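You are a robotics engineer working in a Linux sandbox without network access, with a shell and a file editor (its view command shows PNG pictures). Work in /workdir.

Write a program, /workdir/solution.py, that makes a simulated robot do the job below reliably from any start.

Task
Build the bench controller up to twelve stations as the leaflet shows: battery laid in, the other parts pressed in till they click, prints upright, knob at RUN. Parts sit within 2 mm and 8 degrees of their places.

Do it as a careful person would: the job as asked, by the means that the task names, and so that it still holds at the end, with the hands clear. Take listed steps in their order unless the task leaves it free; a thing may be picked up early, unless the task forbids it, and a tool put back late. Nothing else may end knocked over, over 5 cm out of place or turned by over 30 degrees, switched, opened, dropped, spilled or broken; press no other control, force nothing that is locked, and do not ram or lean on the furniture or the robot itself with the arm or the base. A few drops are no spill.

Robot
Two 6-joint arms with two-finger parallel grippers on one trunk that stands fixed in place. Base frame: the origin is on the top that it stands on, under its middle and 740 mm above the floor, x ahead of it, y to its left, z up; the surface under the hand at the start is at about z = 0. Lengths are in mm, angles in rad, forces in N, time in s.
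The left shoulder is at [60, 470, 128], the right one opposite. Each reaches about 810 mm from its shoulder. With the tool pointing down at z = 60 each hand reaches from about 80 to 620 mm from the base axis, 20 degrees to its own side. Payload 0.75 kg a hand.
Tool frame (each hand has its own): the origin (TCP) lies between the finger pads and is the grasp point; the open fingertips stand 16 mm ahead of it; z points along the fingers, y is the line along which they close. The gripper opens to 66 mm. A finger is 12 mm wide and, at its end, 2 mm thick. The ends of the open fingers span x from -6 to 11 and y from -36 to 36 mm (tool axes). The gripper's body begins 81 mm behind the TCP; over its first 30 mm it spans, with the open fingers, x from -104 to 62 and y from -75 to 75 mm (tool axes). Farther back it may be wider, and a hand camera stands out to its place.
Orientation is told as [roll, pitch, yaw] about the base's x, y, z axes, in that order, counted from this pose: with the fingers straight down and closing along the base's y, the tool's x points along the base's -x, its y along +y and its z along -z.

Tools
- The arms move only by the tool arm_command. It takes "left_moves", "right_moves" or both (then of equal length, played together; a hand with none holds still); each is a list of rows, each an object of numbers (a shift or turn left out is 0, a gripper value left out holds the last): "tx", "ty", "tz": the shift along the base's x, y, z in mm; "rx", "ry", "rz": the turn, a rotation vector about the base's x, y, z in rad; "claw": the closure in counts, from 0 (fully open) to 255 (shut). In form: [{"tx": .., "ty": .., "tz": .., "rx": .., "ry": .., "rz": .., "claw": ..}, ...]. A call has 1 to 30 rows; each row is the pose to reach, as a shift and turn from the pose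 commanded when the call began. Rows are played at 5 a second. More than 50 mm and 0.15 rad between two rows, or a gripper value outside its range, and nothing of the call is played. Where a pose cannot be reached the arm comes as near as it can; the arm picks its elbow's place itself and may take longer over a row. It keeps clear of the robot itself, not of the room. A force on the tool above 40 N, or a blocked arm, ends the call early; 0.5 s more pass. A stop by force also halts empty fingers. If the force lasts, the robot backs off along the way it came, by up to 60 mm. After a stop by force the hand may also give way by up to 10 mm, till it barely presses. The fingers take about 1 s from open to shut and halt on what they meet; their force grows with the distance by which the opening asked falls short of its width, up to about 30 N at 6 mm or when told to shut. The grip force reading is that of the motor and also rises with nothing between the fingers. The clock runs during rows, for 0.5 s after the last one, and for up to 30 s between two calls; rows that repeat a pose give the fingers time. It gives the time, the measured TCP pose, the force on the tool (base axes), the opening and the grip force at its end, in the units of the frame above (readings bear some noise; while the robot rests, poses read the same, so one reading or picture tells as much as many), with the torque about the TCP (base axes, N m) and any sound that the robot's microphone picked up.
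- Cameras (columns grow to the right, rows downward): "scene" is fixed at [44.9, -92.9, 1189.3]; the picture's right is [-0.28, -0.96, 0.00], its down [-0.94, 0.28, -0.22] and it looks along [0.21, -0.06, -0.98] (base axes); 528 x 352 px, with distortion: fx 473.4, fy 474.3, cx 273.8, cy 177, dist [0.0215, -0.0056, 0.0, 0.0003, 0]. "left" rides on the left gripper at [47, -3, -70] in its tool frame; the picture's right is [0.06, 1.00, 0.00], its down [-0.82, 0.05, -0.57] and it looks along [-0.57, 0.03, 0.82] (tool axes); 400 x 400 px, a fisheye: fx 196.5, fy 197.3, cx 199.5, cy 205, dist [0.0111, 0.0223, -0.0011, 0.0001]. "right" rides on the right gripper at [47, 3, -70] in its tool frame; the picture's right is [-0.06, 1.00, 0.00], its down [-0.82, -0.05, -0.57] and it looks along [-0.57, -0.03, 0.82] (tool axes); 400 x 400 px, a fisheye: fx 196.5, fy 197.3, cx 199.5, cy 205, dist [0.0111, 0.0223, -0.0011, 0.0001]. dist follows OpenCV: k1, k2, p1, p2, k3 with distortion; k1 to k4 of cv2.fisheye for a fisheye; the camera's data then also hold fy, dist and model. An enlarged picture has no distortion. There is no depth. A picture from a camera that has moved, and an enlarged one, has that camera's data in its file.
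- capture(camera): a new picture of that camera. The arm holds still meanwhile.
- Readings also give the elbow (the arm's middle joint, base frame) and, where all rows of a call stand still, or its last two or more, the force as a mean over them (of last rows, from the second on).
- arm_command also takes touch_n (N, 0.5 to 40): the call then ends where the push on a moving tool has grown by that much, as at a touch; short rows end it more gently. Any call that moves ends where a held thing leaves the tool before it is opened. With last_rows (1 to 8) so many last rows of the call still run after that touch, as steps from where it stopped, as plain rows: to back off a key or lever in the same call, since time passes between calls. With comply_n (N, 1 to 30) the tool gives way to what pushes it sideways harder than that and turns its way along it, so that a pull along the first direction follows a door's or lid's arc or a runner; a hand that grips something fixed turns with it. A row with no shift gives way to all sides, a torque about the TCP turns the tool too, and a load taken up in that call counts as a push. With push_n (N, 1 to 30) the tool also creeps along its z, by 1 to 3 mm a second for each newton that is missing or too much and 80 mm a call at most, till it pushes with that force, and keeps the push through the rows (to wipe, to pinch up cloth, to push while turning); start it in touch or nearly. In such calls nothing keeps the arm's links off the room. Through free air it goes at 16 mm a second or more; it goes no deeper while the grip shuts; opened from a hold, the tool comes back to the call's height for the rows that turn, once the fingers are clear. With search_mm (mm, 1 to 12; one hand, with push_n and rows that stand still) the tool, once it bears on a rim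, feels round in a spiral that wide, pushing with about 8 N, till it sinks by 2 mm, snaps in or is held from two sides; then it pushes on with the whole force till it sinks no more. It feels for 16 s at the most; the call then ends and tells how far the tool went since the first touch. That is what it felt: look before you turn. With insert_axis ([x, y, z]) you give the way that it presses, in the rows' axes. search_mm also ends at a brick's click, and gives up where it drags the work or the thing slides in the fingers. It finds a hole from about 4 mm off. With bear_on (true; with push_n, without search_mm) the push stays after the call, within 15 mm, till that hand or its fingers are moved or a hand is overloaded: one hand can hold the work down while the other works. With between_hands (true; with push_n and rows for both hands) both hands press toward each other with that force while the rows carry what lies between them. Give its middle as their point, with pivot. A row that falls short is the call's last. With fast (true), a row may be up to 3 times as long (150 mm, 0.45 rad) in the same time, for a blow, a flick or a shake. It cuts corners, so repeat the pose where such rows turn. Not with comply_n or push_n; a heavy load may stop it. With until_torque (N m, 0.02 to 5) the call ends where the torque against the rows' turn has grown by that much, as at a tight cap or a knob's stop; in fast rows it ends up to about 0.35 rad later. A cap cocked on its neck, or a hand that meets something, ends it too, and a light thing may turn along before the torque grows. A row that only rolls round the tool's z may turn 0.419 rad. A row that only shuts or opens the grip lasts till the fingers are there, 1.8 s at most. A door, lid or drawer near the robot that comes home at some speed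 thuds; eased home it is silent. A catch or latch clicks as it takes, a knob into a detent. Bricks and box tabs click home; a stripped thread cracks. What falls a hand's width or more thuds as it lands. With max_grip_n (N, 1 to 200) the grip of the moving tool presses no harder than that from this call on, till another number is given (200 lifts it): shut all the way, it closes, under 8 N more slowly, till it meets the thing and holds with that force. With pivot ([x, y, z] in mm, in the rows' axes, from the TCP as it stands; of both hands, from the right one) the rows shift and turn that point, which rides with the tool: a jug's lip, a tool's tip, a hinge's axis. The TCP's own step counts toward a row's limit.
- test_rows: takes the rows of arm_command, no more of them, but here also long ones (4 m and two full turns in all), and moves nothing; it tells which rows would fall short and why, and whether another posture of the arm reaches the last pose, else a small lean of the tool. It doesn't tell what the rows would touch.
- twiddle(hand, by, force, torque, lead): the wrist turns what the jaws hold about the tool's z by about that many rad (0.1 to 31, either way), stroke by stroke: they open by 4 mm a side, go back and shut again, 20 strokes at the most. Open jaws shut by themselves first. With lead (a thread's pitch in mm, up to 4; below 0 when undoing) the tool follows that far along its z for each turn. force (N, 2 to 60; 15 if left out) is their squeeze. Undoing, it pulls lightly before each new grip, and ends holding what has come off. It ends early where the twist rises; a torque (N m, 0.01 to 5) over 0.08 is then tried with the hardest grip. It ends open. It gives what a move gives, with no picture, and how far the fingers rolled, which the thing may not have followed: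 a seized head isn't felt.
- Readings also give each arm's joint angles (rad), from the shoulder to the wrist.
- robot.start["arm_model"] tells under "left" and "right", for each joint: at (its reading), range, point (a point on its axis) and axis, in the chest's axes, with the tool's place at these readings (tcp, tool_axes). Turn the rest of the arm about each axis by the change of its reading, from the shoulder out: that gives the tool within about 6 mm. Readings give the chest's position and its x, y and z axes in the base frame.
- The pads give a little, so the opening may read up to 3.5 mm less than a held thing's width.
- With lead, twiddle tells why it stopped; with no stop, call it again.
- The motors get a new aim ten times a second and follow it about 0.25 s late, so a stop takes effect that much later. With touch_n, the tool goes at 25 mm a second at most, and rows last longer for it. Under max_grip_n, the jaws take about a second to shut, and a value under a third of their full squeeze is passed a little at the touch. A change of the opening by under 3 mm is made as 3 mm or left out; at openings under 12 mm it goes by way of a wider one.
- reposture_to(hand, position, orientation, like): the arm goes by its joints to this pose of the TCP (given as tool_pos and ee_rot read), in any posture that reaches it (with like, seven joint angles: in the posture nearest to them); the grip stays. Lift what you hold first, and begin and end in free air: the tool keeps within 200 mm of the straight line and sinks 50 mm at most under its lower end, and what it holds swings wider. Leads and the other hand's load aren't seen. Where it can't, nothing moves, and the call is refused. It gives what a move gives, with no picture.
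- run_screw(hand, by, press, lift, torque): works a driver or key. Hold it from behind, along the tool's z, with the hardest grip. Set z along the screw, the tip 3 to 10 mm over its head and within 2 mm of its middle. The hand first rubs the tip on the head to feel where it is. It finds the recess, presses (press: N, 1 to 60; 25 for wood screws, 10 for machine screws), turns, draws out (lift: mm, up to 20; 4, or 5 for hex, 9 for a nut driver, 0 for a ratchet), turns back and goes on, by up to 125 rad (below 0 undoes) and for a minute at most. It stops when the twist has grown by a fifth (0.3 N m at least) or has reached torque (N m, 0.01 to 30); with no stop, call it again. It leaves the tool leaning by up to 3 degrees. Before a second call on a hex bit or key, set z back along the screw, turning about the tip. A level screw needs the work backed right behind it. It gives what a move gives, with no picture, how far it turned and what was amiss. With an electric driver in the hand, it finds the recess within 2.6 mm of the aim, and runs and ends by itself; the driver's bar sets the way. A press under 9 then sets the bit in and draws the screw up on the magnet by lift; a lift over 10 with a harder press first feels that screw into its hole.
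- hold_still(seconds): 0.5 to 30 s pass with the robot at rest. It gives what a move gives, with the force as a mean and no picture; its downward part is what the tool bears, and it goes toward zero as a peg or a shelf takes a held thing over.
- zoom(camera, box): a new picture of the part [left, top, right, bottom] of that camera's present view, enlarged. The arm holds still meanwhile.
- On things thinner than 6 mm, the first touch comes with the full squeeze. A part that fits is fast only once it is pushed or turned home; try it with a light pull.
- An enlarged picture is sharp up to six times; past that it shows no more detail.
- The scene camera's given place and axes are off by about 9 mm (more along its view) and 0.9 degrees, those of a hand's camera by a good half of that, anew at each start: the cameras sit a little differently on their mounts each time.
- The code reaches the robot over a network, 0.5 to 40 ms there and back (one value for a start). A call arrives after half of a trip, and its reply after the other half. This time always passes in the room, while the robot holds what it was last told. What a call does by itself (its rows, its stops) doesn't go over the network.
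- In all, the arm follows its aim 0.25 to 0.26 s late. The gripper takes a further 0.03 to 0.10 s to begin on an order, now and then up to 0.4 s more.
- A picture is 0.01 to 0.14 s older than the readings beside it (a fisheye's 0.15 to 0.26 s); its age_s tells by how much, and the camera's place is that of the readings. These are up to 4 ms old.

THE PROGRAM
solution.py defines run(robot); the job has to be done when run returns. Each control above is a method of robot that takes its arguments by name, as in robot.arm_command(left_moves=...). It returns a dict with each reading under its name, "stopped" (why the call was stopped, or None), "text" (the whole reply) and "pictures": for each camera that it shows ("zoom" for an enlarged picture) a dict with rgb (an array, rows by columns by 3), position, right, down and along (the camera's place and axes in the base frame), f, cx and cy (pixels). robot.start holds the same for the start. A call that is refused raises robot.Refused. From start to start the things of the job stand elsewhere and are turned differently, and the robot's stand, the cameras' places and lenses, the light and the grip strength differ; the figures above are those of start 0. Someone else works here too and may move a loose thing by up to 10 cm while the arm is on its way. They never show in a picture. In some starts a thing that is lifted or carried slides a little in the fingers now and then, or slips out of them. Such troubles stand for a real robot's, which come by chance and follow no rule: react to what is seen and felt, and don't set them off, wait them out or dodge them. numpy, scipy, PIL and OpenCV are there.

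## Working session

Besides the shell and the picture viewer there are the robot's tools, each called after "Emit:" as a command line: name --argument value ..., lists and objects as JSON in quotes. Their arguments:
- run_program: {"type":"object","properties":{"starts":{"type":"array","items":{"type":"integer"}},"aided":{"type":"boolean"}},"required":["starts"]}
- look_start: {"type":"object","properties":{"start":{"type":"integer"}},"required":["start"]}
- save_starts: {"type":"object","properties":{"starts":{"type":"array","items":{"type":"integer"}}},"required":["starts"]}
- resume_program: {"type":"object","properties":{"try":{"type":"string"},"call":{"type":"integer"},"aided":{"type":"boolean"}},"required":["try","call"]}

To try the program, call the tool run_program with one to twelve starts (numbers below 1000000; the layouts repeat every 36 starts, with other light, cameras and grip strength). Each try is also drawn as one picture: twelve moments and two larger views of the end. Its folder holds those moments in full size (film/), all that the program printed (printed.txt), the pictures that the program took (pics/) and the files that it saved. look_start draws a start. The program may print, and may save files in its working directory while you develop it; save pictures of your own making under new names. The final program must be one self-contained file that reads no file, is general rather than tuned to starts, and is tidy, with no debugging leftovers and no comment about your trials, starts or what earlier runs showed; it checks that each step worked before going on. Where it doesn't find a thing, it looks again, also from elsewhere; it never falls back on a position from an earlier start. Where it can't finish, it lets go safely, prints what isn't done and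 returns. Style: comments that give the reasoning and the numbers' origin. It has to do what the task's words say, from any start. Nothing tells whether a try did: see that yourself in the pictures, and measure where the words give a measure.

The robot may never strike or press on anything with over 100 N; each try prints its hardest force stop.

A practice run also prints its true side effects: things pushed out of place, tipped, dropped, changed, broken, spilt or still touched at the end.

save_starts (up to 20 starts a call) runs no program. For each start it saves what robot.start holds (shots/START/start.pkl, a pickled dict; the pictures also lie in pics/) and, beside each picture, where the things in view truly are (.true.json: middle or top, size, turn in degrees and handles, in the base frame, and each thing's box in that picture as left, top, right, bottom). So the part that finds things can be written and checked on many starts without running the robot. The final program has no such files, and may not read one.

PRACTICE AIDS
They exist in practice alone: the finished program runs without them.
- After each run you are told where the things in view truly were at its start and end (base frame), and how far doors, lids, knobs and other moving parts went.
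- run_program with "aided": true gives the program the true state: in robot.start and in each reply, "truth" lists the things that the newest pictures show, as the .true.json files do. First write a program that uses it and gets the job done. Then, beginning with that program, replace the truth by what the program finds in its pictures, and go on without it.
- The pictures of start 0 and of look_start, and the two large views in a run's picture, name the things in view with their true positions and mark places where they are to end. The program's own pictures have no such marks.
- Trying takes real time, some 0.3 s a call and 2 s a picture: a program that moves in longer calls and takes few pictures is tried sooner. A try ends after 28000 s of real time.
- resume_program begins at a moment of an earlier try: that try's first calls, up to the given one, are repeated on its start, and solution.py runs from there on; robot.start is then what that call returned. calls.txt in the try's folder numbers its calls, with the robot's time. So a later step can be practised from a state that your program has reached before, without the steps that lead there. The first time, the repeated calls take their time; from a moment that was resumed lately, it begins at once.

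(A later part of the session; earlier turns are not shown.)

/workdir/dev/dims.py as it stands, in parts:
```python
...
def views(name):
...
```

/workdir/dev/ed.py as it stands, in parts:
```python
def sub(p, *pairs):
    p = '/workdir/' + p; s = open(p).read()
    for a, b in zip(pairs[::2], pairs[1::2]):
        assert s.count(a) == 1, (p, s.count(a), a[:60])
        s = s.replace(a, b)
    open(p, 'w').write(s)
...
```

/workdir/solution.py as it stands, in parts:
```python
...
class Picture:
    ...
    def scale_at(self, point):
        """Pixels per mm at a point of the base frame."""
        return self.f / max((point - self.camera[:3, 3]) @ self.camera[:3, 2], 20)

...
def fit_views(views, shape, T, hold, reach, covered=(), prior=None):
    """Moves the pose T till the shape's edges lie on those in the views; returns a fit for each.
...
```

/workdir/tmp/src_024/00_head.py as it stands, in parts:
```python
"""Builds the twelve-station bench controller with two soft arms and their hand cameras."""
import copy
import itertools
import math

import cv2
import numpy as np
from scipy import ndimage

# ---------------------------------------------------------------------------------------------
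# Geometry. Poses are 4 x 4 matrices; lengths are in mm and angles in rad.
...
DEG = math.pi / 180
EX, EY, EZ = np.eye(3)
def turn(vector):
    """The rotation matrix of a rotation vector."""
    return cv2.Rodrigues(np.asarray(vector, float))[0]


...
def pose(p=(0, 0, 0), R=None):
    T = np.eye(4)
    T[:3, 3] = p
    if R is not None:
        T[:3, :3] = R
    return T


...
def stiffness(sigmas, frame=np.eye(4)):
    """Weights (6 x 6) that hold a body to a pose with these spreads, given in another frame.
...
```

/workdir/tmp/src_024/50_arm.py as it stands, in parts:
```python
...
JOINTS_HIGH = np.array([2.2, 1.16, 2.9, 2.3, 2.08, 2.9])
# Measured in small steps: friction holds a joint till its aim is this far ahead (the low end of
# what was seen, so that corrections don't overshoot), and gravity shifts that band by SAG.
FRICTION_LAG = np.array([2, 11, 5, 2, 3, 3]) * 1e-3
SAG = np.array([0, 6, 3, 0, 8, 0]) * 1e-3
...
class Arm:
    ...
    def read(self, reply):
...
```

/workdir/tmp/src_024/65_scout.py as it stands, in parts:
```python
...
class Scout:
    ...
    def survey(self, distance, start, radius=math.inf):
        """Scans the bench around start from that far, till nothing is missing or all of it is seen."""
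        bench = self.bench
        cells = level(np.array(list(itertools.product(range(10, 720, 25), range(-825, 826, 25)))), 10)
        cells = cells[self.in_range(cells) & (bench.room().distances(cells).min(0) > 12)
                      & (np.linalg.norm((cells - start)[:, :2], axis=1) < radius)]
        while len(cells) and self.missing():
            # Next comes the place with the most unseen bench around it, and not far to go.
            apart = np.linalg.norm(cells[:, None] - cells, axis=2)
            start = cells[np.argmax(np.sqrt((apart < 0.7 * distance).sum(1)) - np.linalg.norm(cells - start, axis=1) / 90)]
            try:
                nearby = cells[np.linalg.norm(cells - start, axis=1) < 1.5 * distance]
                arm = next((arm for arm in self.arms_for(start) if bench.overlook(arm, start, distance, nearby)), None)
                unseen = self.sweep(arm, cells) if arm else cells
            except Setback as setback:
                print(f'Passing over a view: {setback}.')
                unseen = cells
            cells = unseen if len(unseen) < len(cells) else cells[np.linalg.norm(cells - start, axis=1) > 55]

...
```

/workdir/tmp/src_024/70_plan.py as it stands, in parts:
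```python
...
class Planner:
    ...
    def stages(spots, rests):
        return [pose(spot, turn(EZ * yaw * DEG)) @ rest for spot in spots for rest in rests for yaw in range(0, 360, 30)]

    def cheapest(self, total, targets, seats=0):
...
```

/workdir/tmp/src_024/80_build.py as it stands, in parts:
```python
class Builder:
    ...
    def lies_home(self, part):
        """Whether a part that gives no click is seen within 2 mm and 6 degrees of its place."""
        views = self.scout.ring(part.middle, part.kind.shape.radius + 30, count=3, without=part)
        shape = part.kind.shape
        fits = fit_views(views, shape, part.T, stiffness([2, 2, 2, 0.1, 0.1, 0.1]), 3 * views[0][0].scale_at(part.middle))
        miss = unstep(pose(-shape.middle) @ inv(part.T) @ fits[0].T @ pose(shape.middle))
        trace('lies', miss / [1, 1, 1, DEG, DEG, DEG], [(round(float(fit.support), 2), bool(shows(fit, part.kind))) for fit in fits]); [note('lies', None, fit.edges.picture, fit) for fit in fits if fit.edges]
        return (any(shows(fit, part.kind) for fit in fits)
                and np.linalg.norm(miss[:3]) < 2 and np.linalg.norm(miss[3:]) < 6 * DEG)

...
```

```bash
cd /workdir && cat > dev/final.sh <<'E'
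#!/bin/sh
cd /workdir && cat src/*.py | grep -v -E '^\s*(note|trace)\(' > ${1:-solution.py} && python dev/names.py ${1:-solution.py}
E
chmod +x dev/final.sh; dev/final.sh tmp/final.py; wc tmp/final.py; grep -n -E "note\(|trace\(|truth|open\(" tmp/final.py; cat src/10_shapes.py src/20_housing.py src/30_vision.py
```

```text
undefined set()
unused ['_', '__init__', 'run', 'vote']
longest 123 lines 2264
  2264  15151 120334 tmp/final.py
# ---------------------------------------------------------------------------------------------
# Shapes: convex solids with flat prints on them, and the edges that a camera sees of them.
# ---------------------------------------------------------------------------------------------

def rect(x, y, width, depth):
    return np.array([[-1, -1], [1, -1], [1, 1], [-1, 1]]) * [width / 2, depth / 2] + [x, y]


def circle(x, y, diameter, sides=24):
    a = np.arange(sides) * 2 * math.pi / sides
    return np.c_[np.cos(a), np.sin(a)] * diameter / 2 + [x, y]


def keyed(width, depth, cut):
    """A rectangle with its back right corner cut off, as the plug-in parts are keyed."""
    x, y = width / 2, depth / 2
    return np.array([[-x, -y], [x, -y], [x, y - cut], [x - cut, y], [-x, y]])


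def level(outline, z):
    return np.c_[outline, np.full(len(outline), float(z))]


def face_normal(corners):
    return unit(np.cross(corners, np.roll(corners, -1, 0)).sum(0))


class Solid:
    """A convex body between two anticlockwise rings of corners; rounding is its edges' radius."""

    def __init__(self, low, high, rounding=0.0):
        n = len(low)
        self.rounding = rounding
        self.corners = np.vstack([low, high])
        self.faces = [np.array([low[i], low[(i + 1) % n], high[(i + 1) % n], high[i]])
                      for i in range(n)] + [low[::-1], high]
        self.normals = np.array([face_normal(f) for f in self.faces])
        self.offsets = (self.corners @ self.normals.T).max(0)
        self.edges = []
        for i in range(n):
            j, side = (i + 1) % n, self.normals[i]
            self.edges += [(low[i], low[j], side, self.normals[n]),
                           (high[i], high[j], side, self.normals[n + 1]),
                           (low[i], high[i], side, self.normals[(i - 1) % n])]

    def contains(self, points):
        return (points @ self.normals.T < self.offsets).all(1)

    def hides(self, points, eye, grow=-0.15):
        """Which points it hides from the eye, when grown by that much on all sides."""
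        outside = points @ self.normals.T - (self.offsets + grow)
        rate = (eye - points) @ self.normals.T
        cross = -outside / np.where(np.abs(rate) < 1e-9, 1e-9, rate)
        enter = np.where(rate < 0, cross, 0).max(1, initial=0)
        leave = np.where(rate >= 0, cross, 1).min(1, initial=1)
        return enter < leave


def prism(outline, z0, z1, rounding=0.0):
    return Solid(level(outline, z0), level(outline, z1), rounding)


class Print:
    """A flat patch, anticlockwise from outside.

    contrast is its colour less that around it (zero if that varies); a faint one may not show.
    """

    def __init__(self, corners, contrast, tag='', faint=False):
        self.corners, self.contrast, self.tag, self.faint = corners, unit(contrast), tag, faint
        self.normal = face_normal(corners)


class Shape:
    """Solids and prints, with their edges cut into pieces about `spacing` long."""

    def __init__(self, solids, prints=(), spacing=2.5, screens=()):
        self.solids, self.prints, self.screens = list(solids), list(prints), list(screens)
        self.corners = np.vstack([s.corners for s in self.solids])
        self.middle = (self.corners.min(0) + self.corners.max(0)) / 2
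        self.radius = np.linalg.norm(self.corners - self.middle, axis=1).max()
        lines = [(a, b, n1, n2, s.rounding, np.zeros(3), '', False, i)
                 for i, s in enumerate(self.solids) for a, b, n1, n2 in s.edges]
        lines += [(a, b, p.normal, p.normal, 0.0, p.contrast, p.tag, not p.faint, -1)
                  for p in self.prints for a, b in zip(p.corners, np.roll(p.corners, -1, 0))]
        pieces = []
        for a, b, n1, n2, rounding, *looks in lines:
            along, length = unit(b - a), np.linalg.norm(b - a)
            straight = max(0.85 * length - 2 * rounding, 0.5 * length)  # corners blur
            count = max(1, round(straight / spacing))
            axis = (a + b) / 2 - rounding * (n1 + n2) / (1 + n1 @ n2)
            pieces += [(axis + along * straight * ((k + 0.5) / count - 0.5), along,
                        straight / count, n1, n2, rounding, *looks) for k in range(count)]
        (self.axis, self.along, self.length, self.n1, self.n2, self.rounding, self.contrast,
         self.tag, self.bold, self.owner) = map(np.array, zip(*pieces))
        # The facets of a round side meet at under 25 degrees and show only as its outline.
        self.sharp = (self.n1 == self.n2).all(1) | ((self.n1 * self.n2).sum(1) < math.cos(25 * DEG))

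    def edges_from(self, eye):
        """The edge pieces that show: their numbers, middles, outward normals, and if outline."""
        ray = unit(eye - self.axis)
        f1, f2 = (ray * self.n1).sum(1), (ray * self.n2).sum(1)
        outline = (f1 > 0) != (f2 > 0)
        # A crease of a face seen nearly edge-on would be mixed up with the outline beside it.
        k = np.flatnonzero(outline | (self.sharp & (np.minimum(f1, f2) > 0.12)))
        outline, mean = outline[k], unit(self.n1[k] + self.n2[k])
        out = unit(np.cross(self.along[k], ray[k]))
        out[outline & ((out * mean).sum(1) < 0)] *= -1
        points = self.axis[k] + self.rounding[k, None] * np.where(outline[:, None], out, mean)
        shown = np.ones(len(k), bool)
        for solid in self.screens:
            shown &= ~solid.hides(points, eye)
        for i, solid in enumerate(self.solids if len(self.solids) > 1 else []):
            shown &= ~solid.hides(points, eye) | (self.owner[k] == i)
        return k[shown], points[shown], out[shown], outline[shown]


# ---------------------------------------------------------------------------------------------
# The housing, measured by triangulation with the hand cameras. Its frame: the origin on the
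# bench under its middle, x to the right as its prints read, y to the back, z up.
# ---------------------------------------------------------------------------------------------

LIGHTER, DARKER = np.ones(3), -np.ones(3)
HOUSING_SIZE = (294, 226)
RIM_Z, PANEL_Z = 85.0, 78.2
LEAFLET_SLOPE = 60 * DEG
SOCKET_DEPTH, SOCKET_MARGIN = 6.0, 7.2  # a socket is 3 mm of wall and 0.6 mm of play wider a side


def socket_prints(name, x, y, floor, size, contrast, pins):
    """A socket's rim, and its gold contacts, which show only while it is empty."""
    rim = rect(x, y, size[0] + SOCKET_MARGIN, size[1] + SOCKET_MARGIN)
    return [Print(level(rim, floor + SOCKET_DEPTH), contrast)] + [
        Print(level(rect(x + side * pin, y, 2.4, 8.2), floor + 0.2), (1, 0.8, 0.1), tag=name)
        for pin in pins for side in (-1, 1)]


def housing_shape():
    prints = [Print(level(outline, PANEL_Z), contrast) for outline, contrast in
              [(rect(34, 57.5, 208, 93), LIGHTER), (rect(-18, 80.9, 64, 34), DARKER),
               (rect(-18, 80.9, 57, 28.2), LIGHTER), (rect(-18, 45.9, 96, 22.1), DARKER)]
              + [(circle(-54.5 + 24.3 * i, 46, 16.1, 16), LIGHTER) for i in range(4)]
              + [(circle(x, y, 2.6, 4), DARKER) for x, y in circle(88, 58, 46.3, 8)]]
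    prints.append(Print(level(rect(49, -36, 179.2, 51.2), 52), LIGHTER))  # the six bays as one
    for i in range(6):
        x = -26 + 30 * i
        prints += socket_prints(f'bay {i + 1}', x, -36, 46, (22, 44), LIGHTER, (2.06, 6.17))[1:]
        prints += socket_prints(f'terminal {i + 1}', x, -83, 58, (20, 16), (-0.5, 1, 0), (3.68,))
    prints += socket_prints('fuse', -56, -36, 46, (16, 30), (-0.5, 0, 1), (3,))
    prints += socket_prints('common terminal', -56, -83, 58, (20, 16), LIGHTER, (3.68,))
    prints += socket_prints('sensor link', -110, 3, 68, (22, 16), (1, 0.3, 0), (4,))
    prints += socket_prints('battery', -110, 66.5, 68, (26, 48), LIGHTER, ())
    for i, y in enumerate((-44, -86)):
        prints += [Print(level(circle(-110, y, 27.2), 73), LIGHTER),
                   Print(level(circle(-110, y, 19.3), 71.8), DARKER, tag=f'cap {i + 1}')]
    walls = [rect(0, -110.5, 294, 5), rect(0, 111.5, 294, 3), rect(-145.5, 0, 3, 226),
             rect(145, 0, 4, 226), rect(34, 5, 224, 3), rect(-76.2, -52, 3, 116)]
    screens = [prism(w, 0, RIM_Z - 0.5) for w in walls] + [
        prism(rect(34, 58, 216, 100), 0, 78), prism(rect(-110, 0, 68, 220), 0, 68),
        prism(rect(34, -83, 210, 23), 0, 58)]
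    return Shape([prism(rect(0, 0, *HOUSING_SIZE), 12, RIM_Z + 0.4, rounding=1.2)], prints, 6, screens)


HOUSING = housing_shape()
HOUSING_OUTLINE = Shape(HOUSING.solids, HOUSING.prints[:4], 6)  # nothing that repeats


# ---------------------------------------------------------------------------------------------
# Measuring a shape's pose in a picture by its edges.
# ---------------------------------------------------------------------------------------------

class Picture:
    """An enlarged picture, which is free of distortion.

    camera is its pose in the base frame, and bench the colour that the bench has in it.
    """

    def __init__(self, data, camera, bench=None):
        self.rgb = data['rgb'].astype(np.float32)
        self.f, self.centre = data['f'], np.array([data['cx'], data['cy']])
        self.size = np.array(self.rgb.shape[1::-1])
        self.camera, self.bench = camera, bench

    def project(self, points):
        """Pixels of points that are given in the camera's frame."""
        return points[..., :2] / np.maximum(points[..., 2:], 1e-3) * self.f + self.centre

    def pixels(self, points):
        """Pixels of points that are given in the base frame."""
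        return self.project(apply(inv(self.camera), points))

    def scale_at(self, point):
        """Pixels per mm at a point of the base frame."""
        return self.f / max((point - self.camera[:3, 3]) @ self.camera[:3, 2], 20)

    def holds(self, pixels, margin=2):
        return ((pixels >= margin) & (pixels <= self.size - 1 - margin)).all(-1)

    def on_level(self, pixels, z):
        """Where the rays through these pixels meet the height z."""
        flat = (np.asarray(pixels) - self.centre) / self.f
        rays = np.concatenate([flat, np.ones_like(flat[..., :1])], -1) @ self.camera[:3, :3].T
        eye = self.camera[:3, 3]
        return eye + rays * (z - eye[2]) / np.minimum(rays[..., 2:], -1e-3)


def stated_camera(data):
    """A camera's pose as a picture's data state it; their rounded axes are squared up."""
    U, _, V = np.linalg.svd(np.array([data['right'], data['down'], data['along']]).T)
    return pose(data['position'], U @ V)


def sample(image, pixels):
    pixels = pixels.astype(np.float32)
    return cv2.remap(image, pixels[..., 0], pixels[..., 1], cv2.INTER_LINEAR,
                     borderMode=cv2.BORDER_REPLICATE)


class Edges:
    """The edge pieces of a shape at pose T that lie in a picture.

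    blockers are (solid, pose) pairs that may stand in the way; prints whose tag is in `covered`
    are left out.
    """

    def __init__(self, picture, shape, T, blockers=(), covered=()):
        seen = inv(picture.camera) @ T
        k, points, out, outline = shape.edges_from(inv(seen)[:3, 3])
        in_camera = apply(seen, points)
        keep = picture.holds(picture.project(in_camera)) & (in_camera[:, 2] > 20)
        if covered:
            keep &= ~np.isin(shape.tag[k], list(covered))
        for solid, place in blockers:
            back = inv(place)
            keep &= ~solid.hides(apply(back @ T, points), apply(back, picture.camera[:3, 3]), 0.5)
        self.picture, self.shape = picture, shape
        self.index, self.points, self.outline = k[keep], points[keep], outline[keep]
        self.pixels = picture.project(in_camera[keep])
        half = shape.along[self.index] * shape.length[self.index, None] / 2
        self.half = picture.project(apply(seen, self.points + half)) - self.pixels
        self.normal = unit(self.half[:, ::-1] * [1, -1])
        outward = picture.project(apply(seen, self.points + 0.1 * out[keep])) - self.pixels
        self.normal[(self.normal * outward).sum(1) < 0] *= -1

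    def candidates(self, reach, most=4):
        """Offsets (px) and strengths (0 to 1) of the clearest steps across each piece."""
        across = np.arange(-math.ceil(reach) - 8, math.ceil(reach) + 9)
        line = self.pixels[:, None] + across[:, None] * self.normal[:, None]
        profile = np.mean([sample(self.picture.rgb, line + t * self.half[:, None])
                           for t in np.linspace(-0.86, 0.86, 7)], 0)
        # Taking off the broad slope leaves sharp steps and drops soft shadows.
        broad, narrow = (ndimage.gaussian_filter1d(profile, width, axis=1, order=1, mode='nearest')
                         for width in (4.0, 1.0))
        fall, contrast = -narrow, self.shape.contrast[self.index]
        slope = np.where(contrast.any(1)[:, None], (fall * contrast[:, None]).sum(2),
                         np.linalg.norm(fall, axis=2))
        a, b, c = slope[:, 6:-8], slope[:, 7:-7], slope[:, 8:-6]
        floor = 0.8 + 0.006 * profile[:, 7:-7].mean(2)  # what grain gives, in grey levels a pixel
        sharp = b - np.maximum((broad * unit(narrow)).sum(2), 0)[:, 7:-7]
        clear = np.where((b > a) & (b >= c) & (sharp > 0), sharp / floor, 0)
        offset = across[7:-7] + 0.5 * (a - c) / np.minimum(a - 2 * b + c, -1e-6)
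        best = np.argsort(-clear, 1)[:, :most]
        clear, offset = np.take_along_axis(clear, best, 1), np.take_along_axis(offset, best, 1)
        # Sharpening leaves faint echoes beside a strong step, so each counts against the strongest.
        strength = clear ** 2 / (clear ** 2 + 1 + (0.25 * clear[:, :1]) ** 2)
        return np.where(clear > 0, offset, 0), strength

    def match(self, T, offset, strength, spread):
        """The normal equations for a step from pose T, and how well each piece is found there.

        Each piece is drawn to all its candidates by their likelihood, so clutter and missing
        edges do little harm.
        """
        picture, seen = self.picture, inv(self.picture.camera) @ T
        X = apply(seen, self.points)
        miss = offset - ((picture.project(X) - self.pixels) * self.normal).sum(1)[:, None]
        like = strength * np.exp(-0.5 * (miss / spread) ** 2)
        share = like / (like.sum(1, keepdims=True) + 0.15)
        depth = -(self.normal * X[:, :2]).sum(1) / X[:, 2]
        push = np.c_[self.normal, depth] * (picture.f / X[:, 2:]) @ seen[:3, :3]
        noise = max(spread, 1.0)  # pieces of one edge err together, so none is trusted to under a pixel
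        J = np.c_[push, np.cross(self.points, push)] / noise
        slack = np.hypot(0.8, 0.15 * picture.f / X[:, 2:])  # the shapes are true to about 0.15 mm
        return ((J * share.sum(1)[:, None]).T @ J, J.T @ (share * miss).sum(1) / noise,
                (strength * np.exp(-0.5 * (miss / slack) ** 2)).max(1))


class Fit:
    """A shape's pose in the base frame as found in one picture.

    support is the share of its edges that were found, count how many were looked for, and
    information the inverse covariance that they give, for a step in the shape's own frame.
    """

    def __init__(self, T, support=0.0, count=0, information=None, edges=None, found=None):
        self.T, self.support, self.count = T, support, count
        self.information, self.edges, self.found = information, edges, found


def fit_views(views, shape, T, hold, reach, covered=(), prior=None):
    """Moves the pose T till the shape's edges lie on those in the views; returns a fit for each.

    A view is a picture and its blockers. The search begins `reach` pixels to either side and
    narrows by halves. `hold` (see stiffness) ties the result to `prior`, or to T.
    """
    prior = T if prior is None else prior
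    while True:
        sights = [Edges(picture, shape, T, blockers, covered) for picture, blockers in views]
        sights = [(edges, *edges.candidates(reach + 1)) for edges in sights if len(edges.index) >= 8]
        if not sights:
            return [Fit(T)]
        for spread in np.maximum(reach * np.array([0.6, 0.5, 0.4, 0.3]), 0.6):
            information, pull, found = zip(*[edges.match(T, *steps, spread) for edges, *steps in sights])
            T = T @ step(np.linalg.solve(sum(information) + hold.T @ hold,
                                         sum(pull) - hold.T @ hold @ unstep(inv(prior) @ T)))
        if reach <= 2:
            return [Fit(T, f.mean(), len(f), i, sight[0], f) for sight, i, f in zip(sights, information, found)]
        reach = max(reach / 2, 2)


def fit_edges(picture, shape, T, hold, reach, blockers=(), covered=(), prior=None):
    return fit_views([(picture, blockers)], shape, T, hold, reach, covered, prior)[0]
```

```bash
cd /workdir && cat src/32_findhousing.py src/36_tumbled.py src/55_calibration.py
```

```text
def top_view(picture, T, size, scale):
    """The picture laid on the x-y plane of pose T (size in mm, scale in px/mm), and its mask."""
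    u, v = np.meshgrid(*[(np.arange(round(s * scale)) + 0.5) / scale - s / 2 for s in size])
    pixels = picture.pixels(apply(T, np.dstack([u, v, 0 * u])))
    return sample(picture.rgb, np.clip(pixels, -9, 9999)), picture.holds(pixels, 0)


def find_housing(picture, blockers=()):
    """Finds the housing, which faces the robot somewhere in front of it, by its light panel."""
    scale, size, plane = 0.25, np.array([900, 1300]), pose((350, 0, PANEL_Z))
    view, mask = top_view(picture, plane, size, 2 * scale)
    grey = np.where(mask, view.mean(2), picture.rgb.mean()).astype(np.float32)
    grey = cv2.GaussianBlur(cv2.resize(grey, None, fx=0.5, fy=0.5), (0, 0), 1)
    # Greys as against the bench's: the box, the panel, its key bar and its display.
    patches = [(rect(0, 0, 320, 252), 0.8), (rect(0, 0, *HOUSING_SIZE), 0.25),
               (rect(34, 57.5, 208, 93), 0.9), (rect(-18, 46, 96, 22), 0.5), (rect(-18, 81, 64, 34), 0.5)]
    guesses = []
    for yaw in np.arange(-150, -29, 6) * DEG:
        pattern = np.zeros((103, 103), np.float32)
        for outline, value in patches:
            corners = outline @ turn(EZ * yaw)[:2, :2].T * scale + 51
            cv2.fillConvexPoly(pattern, np.round(corners * 8).astype(np.int32), value, shift=3)
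        window = (pattern > 0) / np.count_nonzero(pattern)
        pattern[pattern > 0] -= pattern[pattern > 0].mean()
        variance = cv2.filter2D(grey * grey, -1, window) - cv2.filter2D(grey, -1, window) ** 2
        _, score, _, at = cv2.minMaxLoc(cv2.filter2D(grey, -1, pattern) / np.sqrt(variance + 100))
        shift = (np.array(at) + 0.5) / scale - size / 2
        guesses.append((score, plane @ pose((*shift, -PANEL_Z), turn(EZ * yaw))))
    fits = []
    for _, T in sorted(guesses, key=lambda g: -g[0])[:4]:
        pixel = picture.f / np.linalg.norm(T[:3, 3] - picture.camera[:3, 3])
        hold = stiffness([20, 20, 20, 0.06, 0.06, 0.1])
        rough = fit_edges(picture, HOUSING_OUTLINE, T, hold, max(20 * pixel, 6), blockers)
        fits.append(fit_edges(picture, HOUSING, rough.T, hold, 4, blockers))
    return max(fits, key=lambda fit: fit.support * fit.count)


def find_leaflet(views, housing):
    """The leaflet's pose in the housing's frame: x along its foot, y up its slope.

    It stands behind the housing, and the two dark figures in its lowest row give it away.
    """
    spots = np.array(list(itertools.product(np.arange(-204, 205, 12), np.arange(12, 97, 12))))
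    dark = (np.abs(np.abs(spots) - [101, 53]) < [46, 33]).all(1)
    shifts = level(np.array(list(itertools.product(range(-140, 141, 4), range(160, 341, 3)))), 0)
    turns = [pose(R=turn(EZ * yaw * DEG) @ turn(EX * LEAFLET_SLOPE)) for yaw in range(-16, 17)]
    scores = np.zeros((len(turns), len(shifts)))
    for picture, blockers in views:
        grey = cv2.GaussianBlur(picture.rgb.mean(2), (0, 0), 1)
        for solid, place in blockers:
            outline = cv2.convexHull(picture.pixels(apply(place, solid.corners)).astype(np.int32))
            cv2.fillConvexPoly(grey, outline, float(np.median(picture.rgb)))
        for score, T in zip(scores, turns):
            seen = sample(grey, picture.pixels(apply(housing, apply(T, level(spots, 0)) + shifts[:, None])))
            score += seen[:, ~dark].mean(1) - seen[:, dark].mean(1)
    row, column = np.unravel_index(scores.argmax(), scores.shape)
    return pose(shifts[column]) @ turns[row]


# ---------------------------------------------------------------------------------------------
# Finding a part that has fallen into the housing or against something, and so lies at any height
# and tilt. That takes several views.
# ---------------------------------------------------------------------------------------------

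def fine_detail(rgb, width):
    """Lines and prints about so many pixels wide, evened out for light and contrast, but not for grain."""
    tone = np.sqrt(rgb.mean(2) + 5)
    detail = cv2.GaussianBlur(tone, (0, 0), width) - cv2.GaussianBlur(tone, (0, 0), 2.4 * width)
    return detail / np.sqrt(cv2.GaussianBlur(detail ** 2, (0, 0), 5 * width) + (width / 15) ** 2)


def directions(count):
    """Unit vectors spread evenly over the sphere along a golden-angle spiral, from the top down."""
    z, angle = 1 - (2 * np.arange(count) + 1) / count, np.arange(count) * math.pi * (3 - math.sqrt(5))
    return np.c_[np.sqrt(1 - z * z) * np.cos(angle), np.sqrt(1 - z * z) * np.sin(angle), z]


def edge_planes(picture, pixels, blur):
    """How clear an edge (0 to 1) runs by each pixel, and the normal of its plane through the eye."""
    smooth = cv2.GaussianBlur(picture.rgb, (0, 0), 1)
    gradient = (cv2.Sobel(smooth, -1, 1, 0) + 1j * cv2.Sobel(smooth, -1, 0, 1)) / 8
    doubled = (gradient ** 2).sum(2)  # squaring doubles the angle, so that rises and falls add up
    size = np.abs(doubled) + 1e-6
    ridge = np.maximum(size - 1.1 * cv2.GaussianBlur(size, (0, 0), 2), 0)  # soft shadows have none
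    doubled *= ridge / size / (size + 2)  # a faint edge counts like a strong one; grain stays under 2
    doubled = sample(cv2.GaussianBlur(np.dstack([doubled.real, doubled.imag]), (0, 0), blur), pixels) @ [1, 1j]
    across, flat = np.exp(0.5j * np.angle(doubled)), (pixels - picture.centre) @ [1, 1j] / picture.f
    normals = unit(np.dstack([across.real, across.imag, -(flat / across).real]))
    return np.minimum(3.5 * blur * np.abs(doubled), 1), normals @ picture.camera[:3, :3].T


class Volume:
    """A grid of points (z, y, x) within reach of a centre, and how likely a part is at each.

    The views agree in their fine detail at the height of whatever is there. Where they agree
    better in what should be free air than on the known things below, something lies on these.
    """

    def __init__(self, views, kind, room, centre, reach, pitch):
        self.views, self.kind, self.centre, self.pitch = views, kind, centre, pitch
        self.half = np.ceil(np.array(reach) / pitch).astype(int)
        self.cells = np.moveaxis(np.indices(2 * self.half[::-1] + 1)[::-1], 0, -1) - self.half
        self.points = centre + pitch * self.cells
        self.free = np.minimum(self.points[..., 2], [
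            room.distances(layer.reshape(-1, 3)).min(0).reshape(layer.shape[:2]) for layer in self.points])
        agreement, colour = map(np.array, zip(*map(self.compare, self.points.mean((1, 2)))))
        odd = (agreement * (self.free > 2.5)).max(0) - (agreement * (self.free <= 2.5)).max(0)
        self.likely = ndimage.gaussian_filter((odd + 0.6 * colour) * (self.free > 1), 0.28 * kind.shape.radius / pitch)

    def compare(self, middle):
        """For one level of the grid: the views' mean correlation, and their likeness to the part's colour."""
        details, colour, count = [], 0, 0
        for picture, _ in self.views:
            rgb, mask = top_view(picture, pose(middle), (2 * self.half[:2] + 1) * self.pitch, 3 / self.pitch)
            details.append(fine_detail(rgb, 0.8) * mask)
            colour = colour + likeness(rgb[1::3, 1::3], picture.bench, self.kind) * mask[1::3, 1::3]
            count = count + mask[1::3, 1::3]
        count = np.maximum(count, 4)  # what few views show counts less
        products = cv2.GaussianBlur(sum(details) ** 2 - sum(np.square(details)), (0, 0), 3)[1::3, 1::3]
        return products / count / (count - 1), colour / count

    def spots(self):
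        """The two likeliest places; a part gives over 0.5, and a bare place of another colour about 0.1."""
        peaks = (self.likely == ndimage.maximum_filter(self.likely, 21)) & (self.likely > 0.3)
        return self.points[peaks][np.argsort(-self.likely[peaks])[:2]]

    def votes(self, lines):
        """For each of these directions and each point, how well the views show an edge there."""
        votes = np.zeros((len(lines), self.free.size), np.float32)
        for picture, _ in self.views:
            pixels = picture.pixels(self.points.reshape(len(self.points), -1, 3))
            strength, normals = edge_planes(picture, pixels, 0.55 * self.pitch * picture.scale_at(self.centre))
            weight = picture.holds(pixels) / len(self.views)
            for vote, line in zip(votes, lines):  # clutter gives up to 0.25 by chance
                vote += (weight * (strength / (1 + (normals @ line / 0.2) ** 2) - 0.25)).ravel()
        votes[:, self.free.ravel() < 1] = -0.125  # edges on known things are theirs
        return votes

    def poses(self, most=60):
        """The poses, of all in steps of 15 degrees, whose upper edges gather the most votes."""
        shape, lines = self.kind.shape, directions(140)[:70]
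        votes, strides = self.votes(lines), np.cumprod([1, *(2 * self.half[:2] + 1)])
        fits_in = (np.abs(self.cells) <= self.half - math.ceil(shape.radius / self.pitch)).all(3).ravel()
        first, last = np.flatnonzero(fits_in)[[0, -1]]
        head_start = np.where(fits_in, 5 * self.likely.ravel(), -99)[first:last].astype(np.float32)
        poses = []
        for up in directions(180):
            tipped = turn(unit(np.cross(up, EZ)) * math.acos(up[2]))
            pieces, middles, _, _ = shape.edges_from(shape.middle + 200 * up)
            for yaw in range(0, 360, 15):
                R, score = turn(EZ * yaw * DEG) @ tipped, head_start.copy()
                offsets = np.round((middles[::2] - shape.middle) @ R.T / self.pitch).astype(int) @ strides
                for line, offset in zip(np.abs(shape.along[pieces[::2]] @ R.T @ lines.T).argmax(1), offsets):
                    score += votes[line, first + offset:last + offset]
                poses.append((score.max(), pose(self.points.reshape(-1, 3)[first + score.argmax()], R)))
        return [T @ pose(-shape.middle) for _, T in sorted(poses, key=lambda entry: -entry[0])[:most]]


def find_tumbled(views, kind, room, spot):
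    """The fits, one for each view, of the pose near a spot that best explains them all."""
    radius, hold = kind.shape.radius, stiffness([3, 3, 3, 0.15, 0.15, 0.15], pose(-kind.shape.middle))
    volume = Volume(views, kind, room, spot, (1.6 * radius, 1.6 * radius, radius + 22), radius / 16)
    reach = (2 + radius / 14) * views[0][0].scale_at(spot)
    return max((fit_views(views, kind.shape, T, hold, reach) for T in volume.poses()),
               key=lambda fits: sum(map(evidence, fits)))


class Calibration:
    """Solves for both arms' joint offsets and camera mounts, and for the housing's place.

    The fingertips lie millimetres and degrees from where they are read, but a constant offset
    at each joint accounts for that to about 0.5 mm. Every sighting of the housing, which stands
    still, tells of the offsets, and every sighting of the fingers tells of the mount.
    """

    # Spreads of the unknowns. For each arm: the offsets, the wrist's being the larger, the
    # mount's stated errors, and a shift and tilt of the whole arm.
    # Then the housing, which stands level on the bench.
    SPREADS = np.array(([0.012] * 3 + [0.04] * 3 + [5] * 3 + [0.008] * 3
                        + [5, 5, 1.5, 0.004, 0.004, 0.001]) * 2
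                       + [30, 30, 0.3, 0.001, 0.001, 0.1])

    def __init__(self, arms, housing):
        self.arms, self.sightings, self.x = arms, [], np.zeros(42)
        self.first = self.housing = pose(housing[:3, 3] * [1, 1, 0], turn(EZ * rotvec(housing)[2]))

    def add(self, arm, picture, fit, of_fingers=False):
        seen = inv(picture.camera) @ fit.T
        # On top of the picture's own errors, the readings are good to 0.2 mm and 1 mrad.
        play = np.linalg.inv(stiffness([0.2] * 3 + [0.001] * 3, seen))
        covariance = 2 * np.linalg.inv(fit.information + 1e-3 * np.eye(6)) + play @ play.T
        if of_fingers:  # their shape is too roughly known to tell how the camera is turned
            covariance += np.diag([0, 0, 0, 0.01, 0.01, 0.01]) ** 2
        weight = np.linalg.inv(np.linalg.cholesky(covariance))
        self.sightings.append((arm, None if of_fingers else arm.q, seen, weight))
        for _ in range(10):
            if self.improve() < 0.003:
                break

    def improve(self):
        """One Gauss-Newton step, in which sightings that disagree with the rest count less."""
        normal, pull = np.diag(self.SPREADS ** -2), -self.x / self.SPREADS ** 2
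        for arm, q, seen, weight in self.sightings:
            J, at = np.zeros((6, 42)), 18 * self.arms.index(arm)
            J[:, at + 6:at + 12] = stiffness(np.ones(6), inv(seen))
            if q is None:
                miss = unstep(inv(arm.mount @ seen))
            else:
                T = arm.gripper(q) @ arm.mount @ seen
                miss = unstep(inv(T) @ self.housing)
                J[:, at:at + 6] = np.kron(np.eye(2), T[:3, :3].T) @ arm.jacobian(q + arm.offsets, T[:3, 3])
                J[:, at + 12:at + 18] = stiffness(np.ones(6), inv(T) @ pose(arm.shoulder))
                J[:, 36:] = -np.eye(6)
            J, miss = weight @ J, weight @ miss
            share = min(1, 4 / max(np.linalg.norm(miss), 1e-9))
            normal, pull = normal + share * J.T @ J, pull + share * J.T @ miss
        change = np.linalg.solve(normal, pull)
        self.x = self.x + change
        for arm, x in zip(self.arms, self.x[:36].reshape(2, 18)):
            arm.offsets, arm.mount = x[:6], arm.stated_mount @ step(x[6:12])
            arm.stand = pose(arm.shoulder) @ step(x[12:]) @ pose(-arm.shoulder)
        self.housing = self.first @ step(self.x[36:])
        return np.abs(change / self.SPREADS).max()
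```

```bash
cd /workdir && python - <<'E'
exec(open('dev/ed.py').read())
sub('src/50_arm.py','''# Measured in small steps: friction holds a joint till its aim is this far ahead (the low end of
# what was seen, so that corrections don't overshoot), and gravity shifts that band by SAG.''',
'''# From each joint's response to small steps: friction holds it till its aim is at least this far
# ahead (the low end, so that corrections don't overshoot), and gravity shifts that band by SAG.''')
sub('src/65_scout.py','''            apart = np.linalg.norm(cells[:, None] - cells, axis=2)
            start = cells[np.argmax(np.sqrt((apart < 0.7 * distance).sum(1)) - np.linalg.norm(cells - start, axis=1) / 90)]
''','''            around = (np.linalg.norm(cells[:, None] - cells, axis=2) < 0.7 * distance).sum(1)
            start = cells[np.argmax(np.sqrt(around) - np.linalg.norm(cells - start, axis=1) / 90)]
''')
sub('src/70_plan.py','''        return [pose(spot, turn(EZ * yaw * DEG)) @ rest for spot in spots for rest in rests for yaw in range(0, 360, 30)]
''','''        """The part's poses at these spots, lying these ways up, at every 30 degrees."""
        return [pose(spot, turn(EZ * yaw * DEG)) @ rest
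                for spot in spots for rest in rests for yaw in range(0, 360, 30)]
''')
sub('src/80_build.py','''        shape = part.kind.shape
        fits = fit_views(views, shape, part.T, stiffness([2, 2, 2, 0.1, 0.1, 0.1]), 3 * views[0][0].scale_at(part.middle))
''','''        shape, hold = part.kind.shape, stiffness([2, 2, 2, 0.1, 0.1, 0.1])
        fits = fit_views(views, shape, part.T, hold, 3 * views[0][0].scale_at(part.middle))
''')
sub('src/00_head.py','''"""Builds the twelve-station bench controller with two soft arms and their hand cameras."""
''','''"""Builds the twelve-station bench controller with two soft arms and their hand cameras.

The arms' readings are millimetres and degrees off, so both are first calibrated on the housing
(Bench). The loose parts are found by fitting their edges in enlarged pictures (Scout). For each
socket in the leaflet's order a chain of carries is planned, which stands a part up or passes it
to the other arm where that is needed (Planner). The part is then pressed in till it is heard to
click; the battery has no click and is checked by eye (Builder). A step that fails raises a
Setback, after which the hands are freed, and the part is looked at and planned for anew.
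"""
''')
E
dev/final.sh solution.py; awk 'length>120{print FILENAME": "FNR": "length}' solution.py; grep -n -i -E "trial|start [0-9]|earlier|debug|todo|was seen" solution.py; python -c "
import ast;ast.parse(open('solution.py').read())"; cp -r src tmp/src_025; cp solution.py tmp/final_025.py; md5sum solution.py
```

```text
undefined set()
unused ['_', '__init__', 'run', 'vote']
longest 119 lines 2274
1497:        """It has just come to lie within so many mm of there, so earlier pictures no longer count."""
1577:            todo = cells[left]
1578:            point = todo[(np.linalg.norm(todo[:, None] - todo, axis=2) < radius).sum(1).argmax()]
1627:        trial = copy.copy(part)
1628:        fit = trial.weigh(picture, self.bench.blockers(arm, picture, point, radius, part))
1631:        vars(part).update(vars(trial))
dc59c43a26409d44c8ebe08aef70598f  solution.py
```

```bash
cd /workdir && sed -i 's/\btrial\b/candidate/g; s/\btodo\b/pending/g' src/65_scout.py && dev/final.sh solution.py && cp src/* tmp/src_025/ && cp solution.py tmp/final_025.py && md5sum solution.py && sed -n 1572,1583p solution.py && sed -n 1622,1634p solution.py
```

```text
undefined set()
unused ['_', '__init__', 'run', 'vote']
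longest 119 lines 2274
2581f7bd03b600504648b18029fbf061  solution.py
    def sweep(self, arm, cells):
        """Scans all the cells that show from where the arm is; returns the others."""
        left = arm.sees(arm.q, cells, self.bench.room(), 14)
        unseen, radius = cells[~left], 0.55 * arm.camera()[2, 3]
        while left.any():
            pending = cells[left]
            point = pending[(np.linalg.norm(pending[:, None] - pending, axis=2) < radius).sum(1).argmax()]
            picture = self.scan(arm, point, radius)
            left &= ~picture.holds(picture.pixels(cells), 16) & (cells != point).any(1)
        return unseen

    def scan(self, arm, point, radius):

    def check(self, arm, part):
        """Looks at a known part from where the arm is; False if it doesn't show there."""
        point, radius = part.middle, part.kind.shape.radius + part.doubt + 2
        picture = arm.look(point, radius + 8)
        candidate = copy.copy(part)
        fit = candidate.weigh(picture, self.bench.blockers(arm, picture, point, radius, part))
        if not shows(fit, part.kind):
            return False
        vars(part).update(vars(candidate))
        return True

    def change_sides(self, arm, options, point, cameras):
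```

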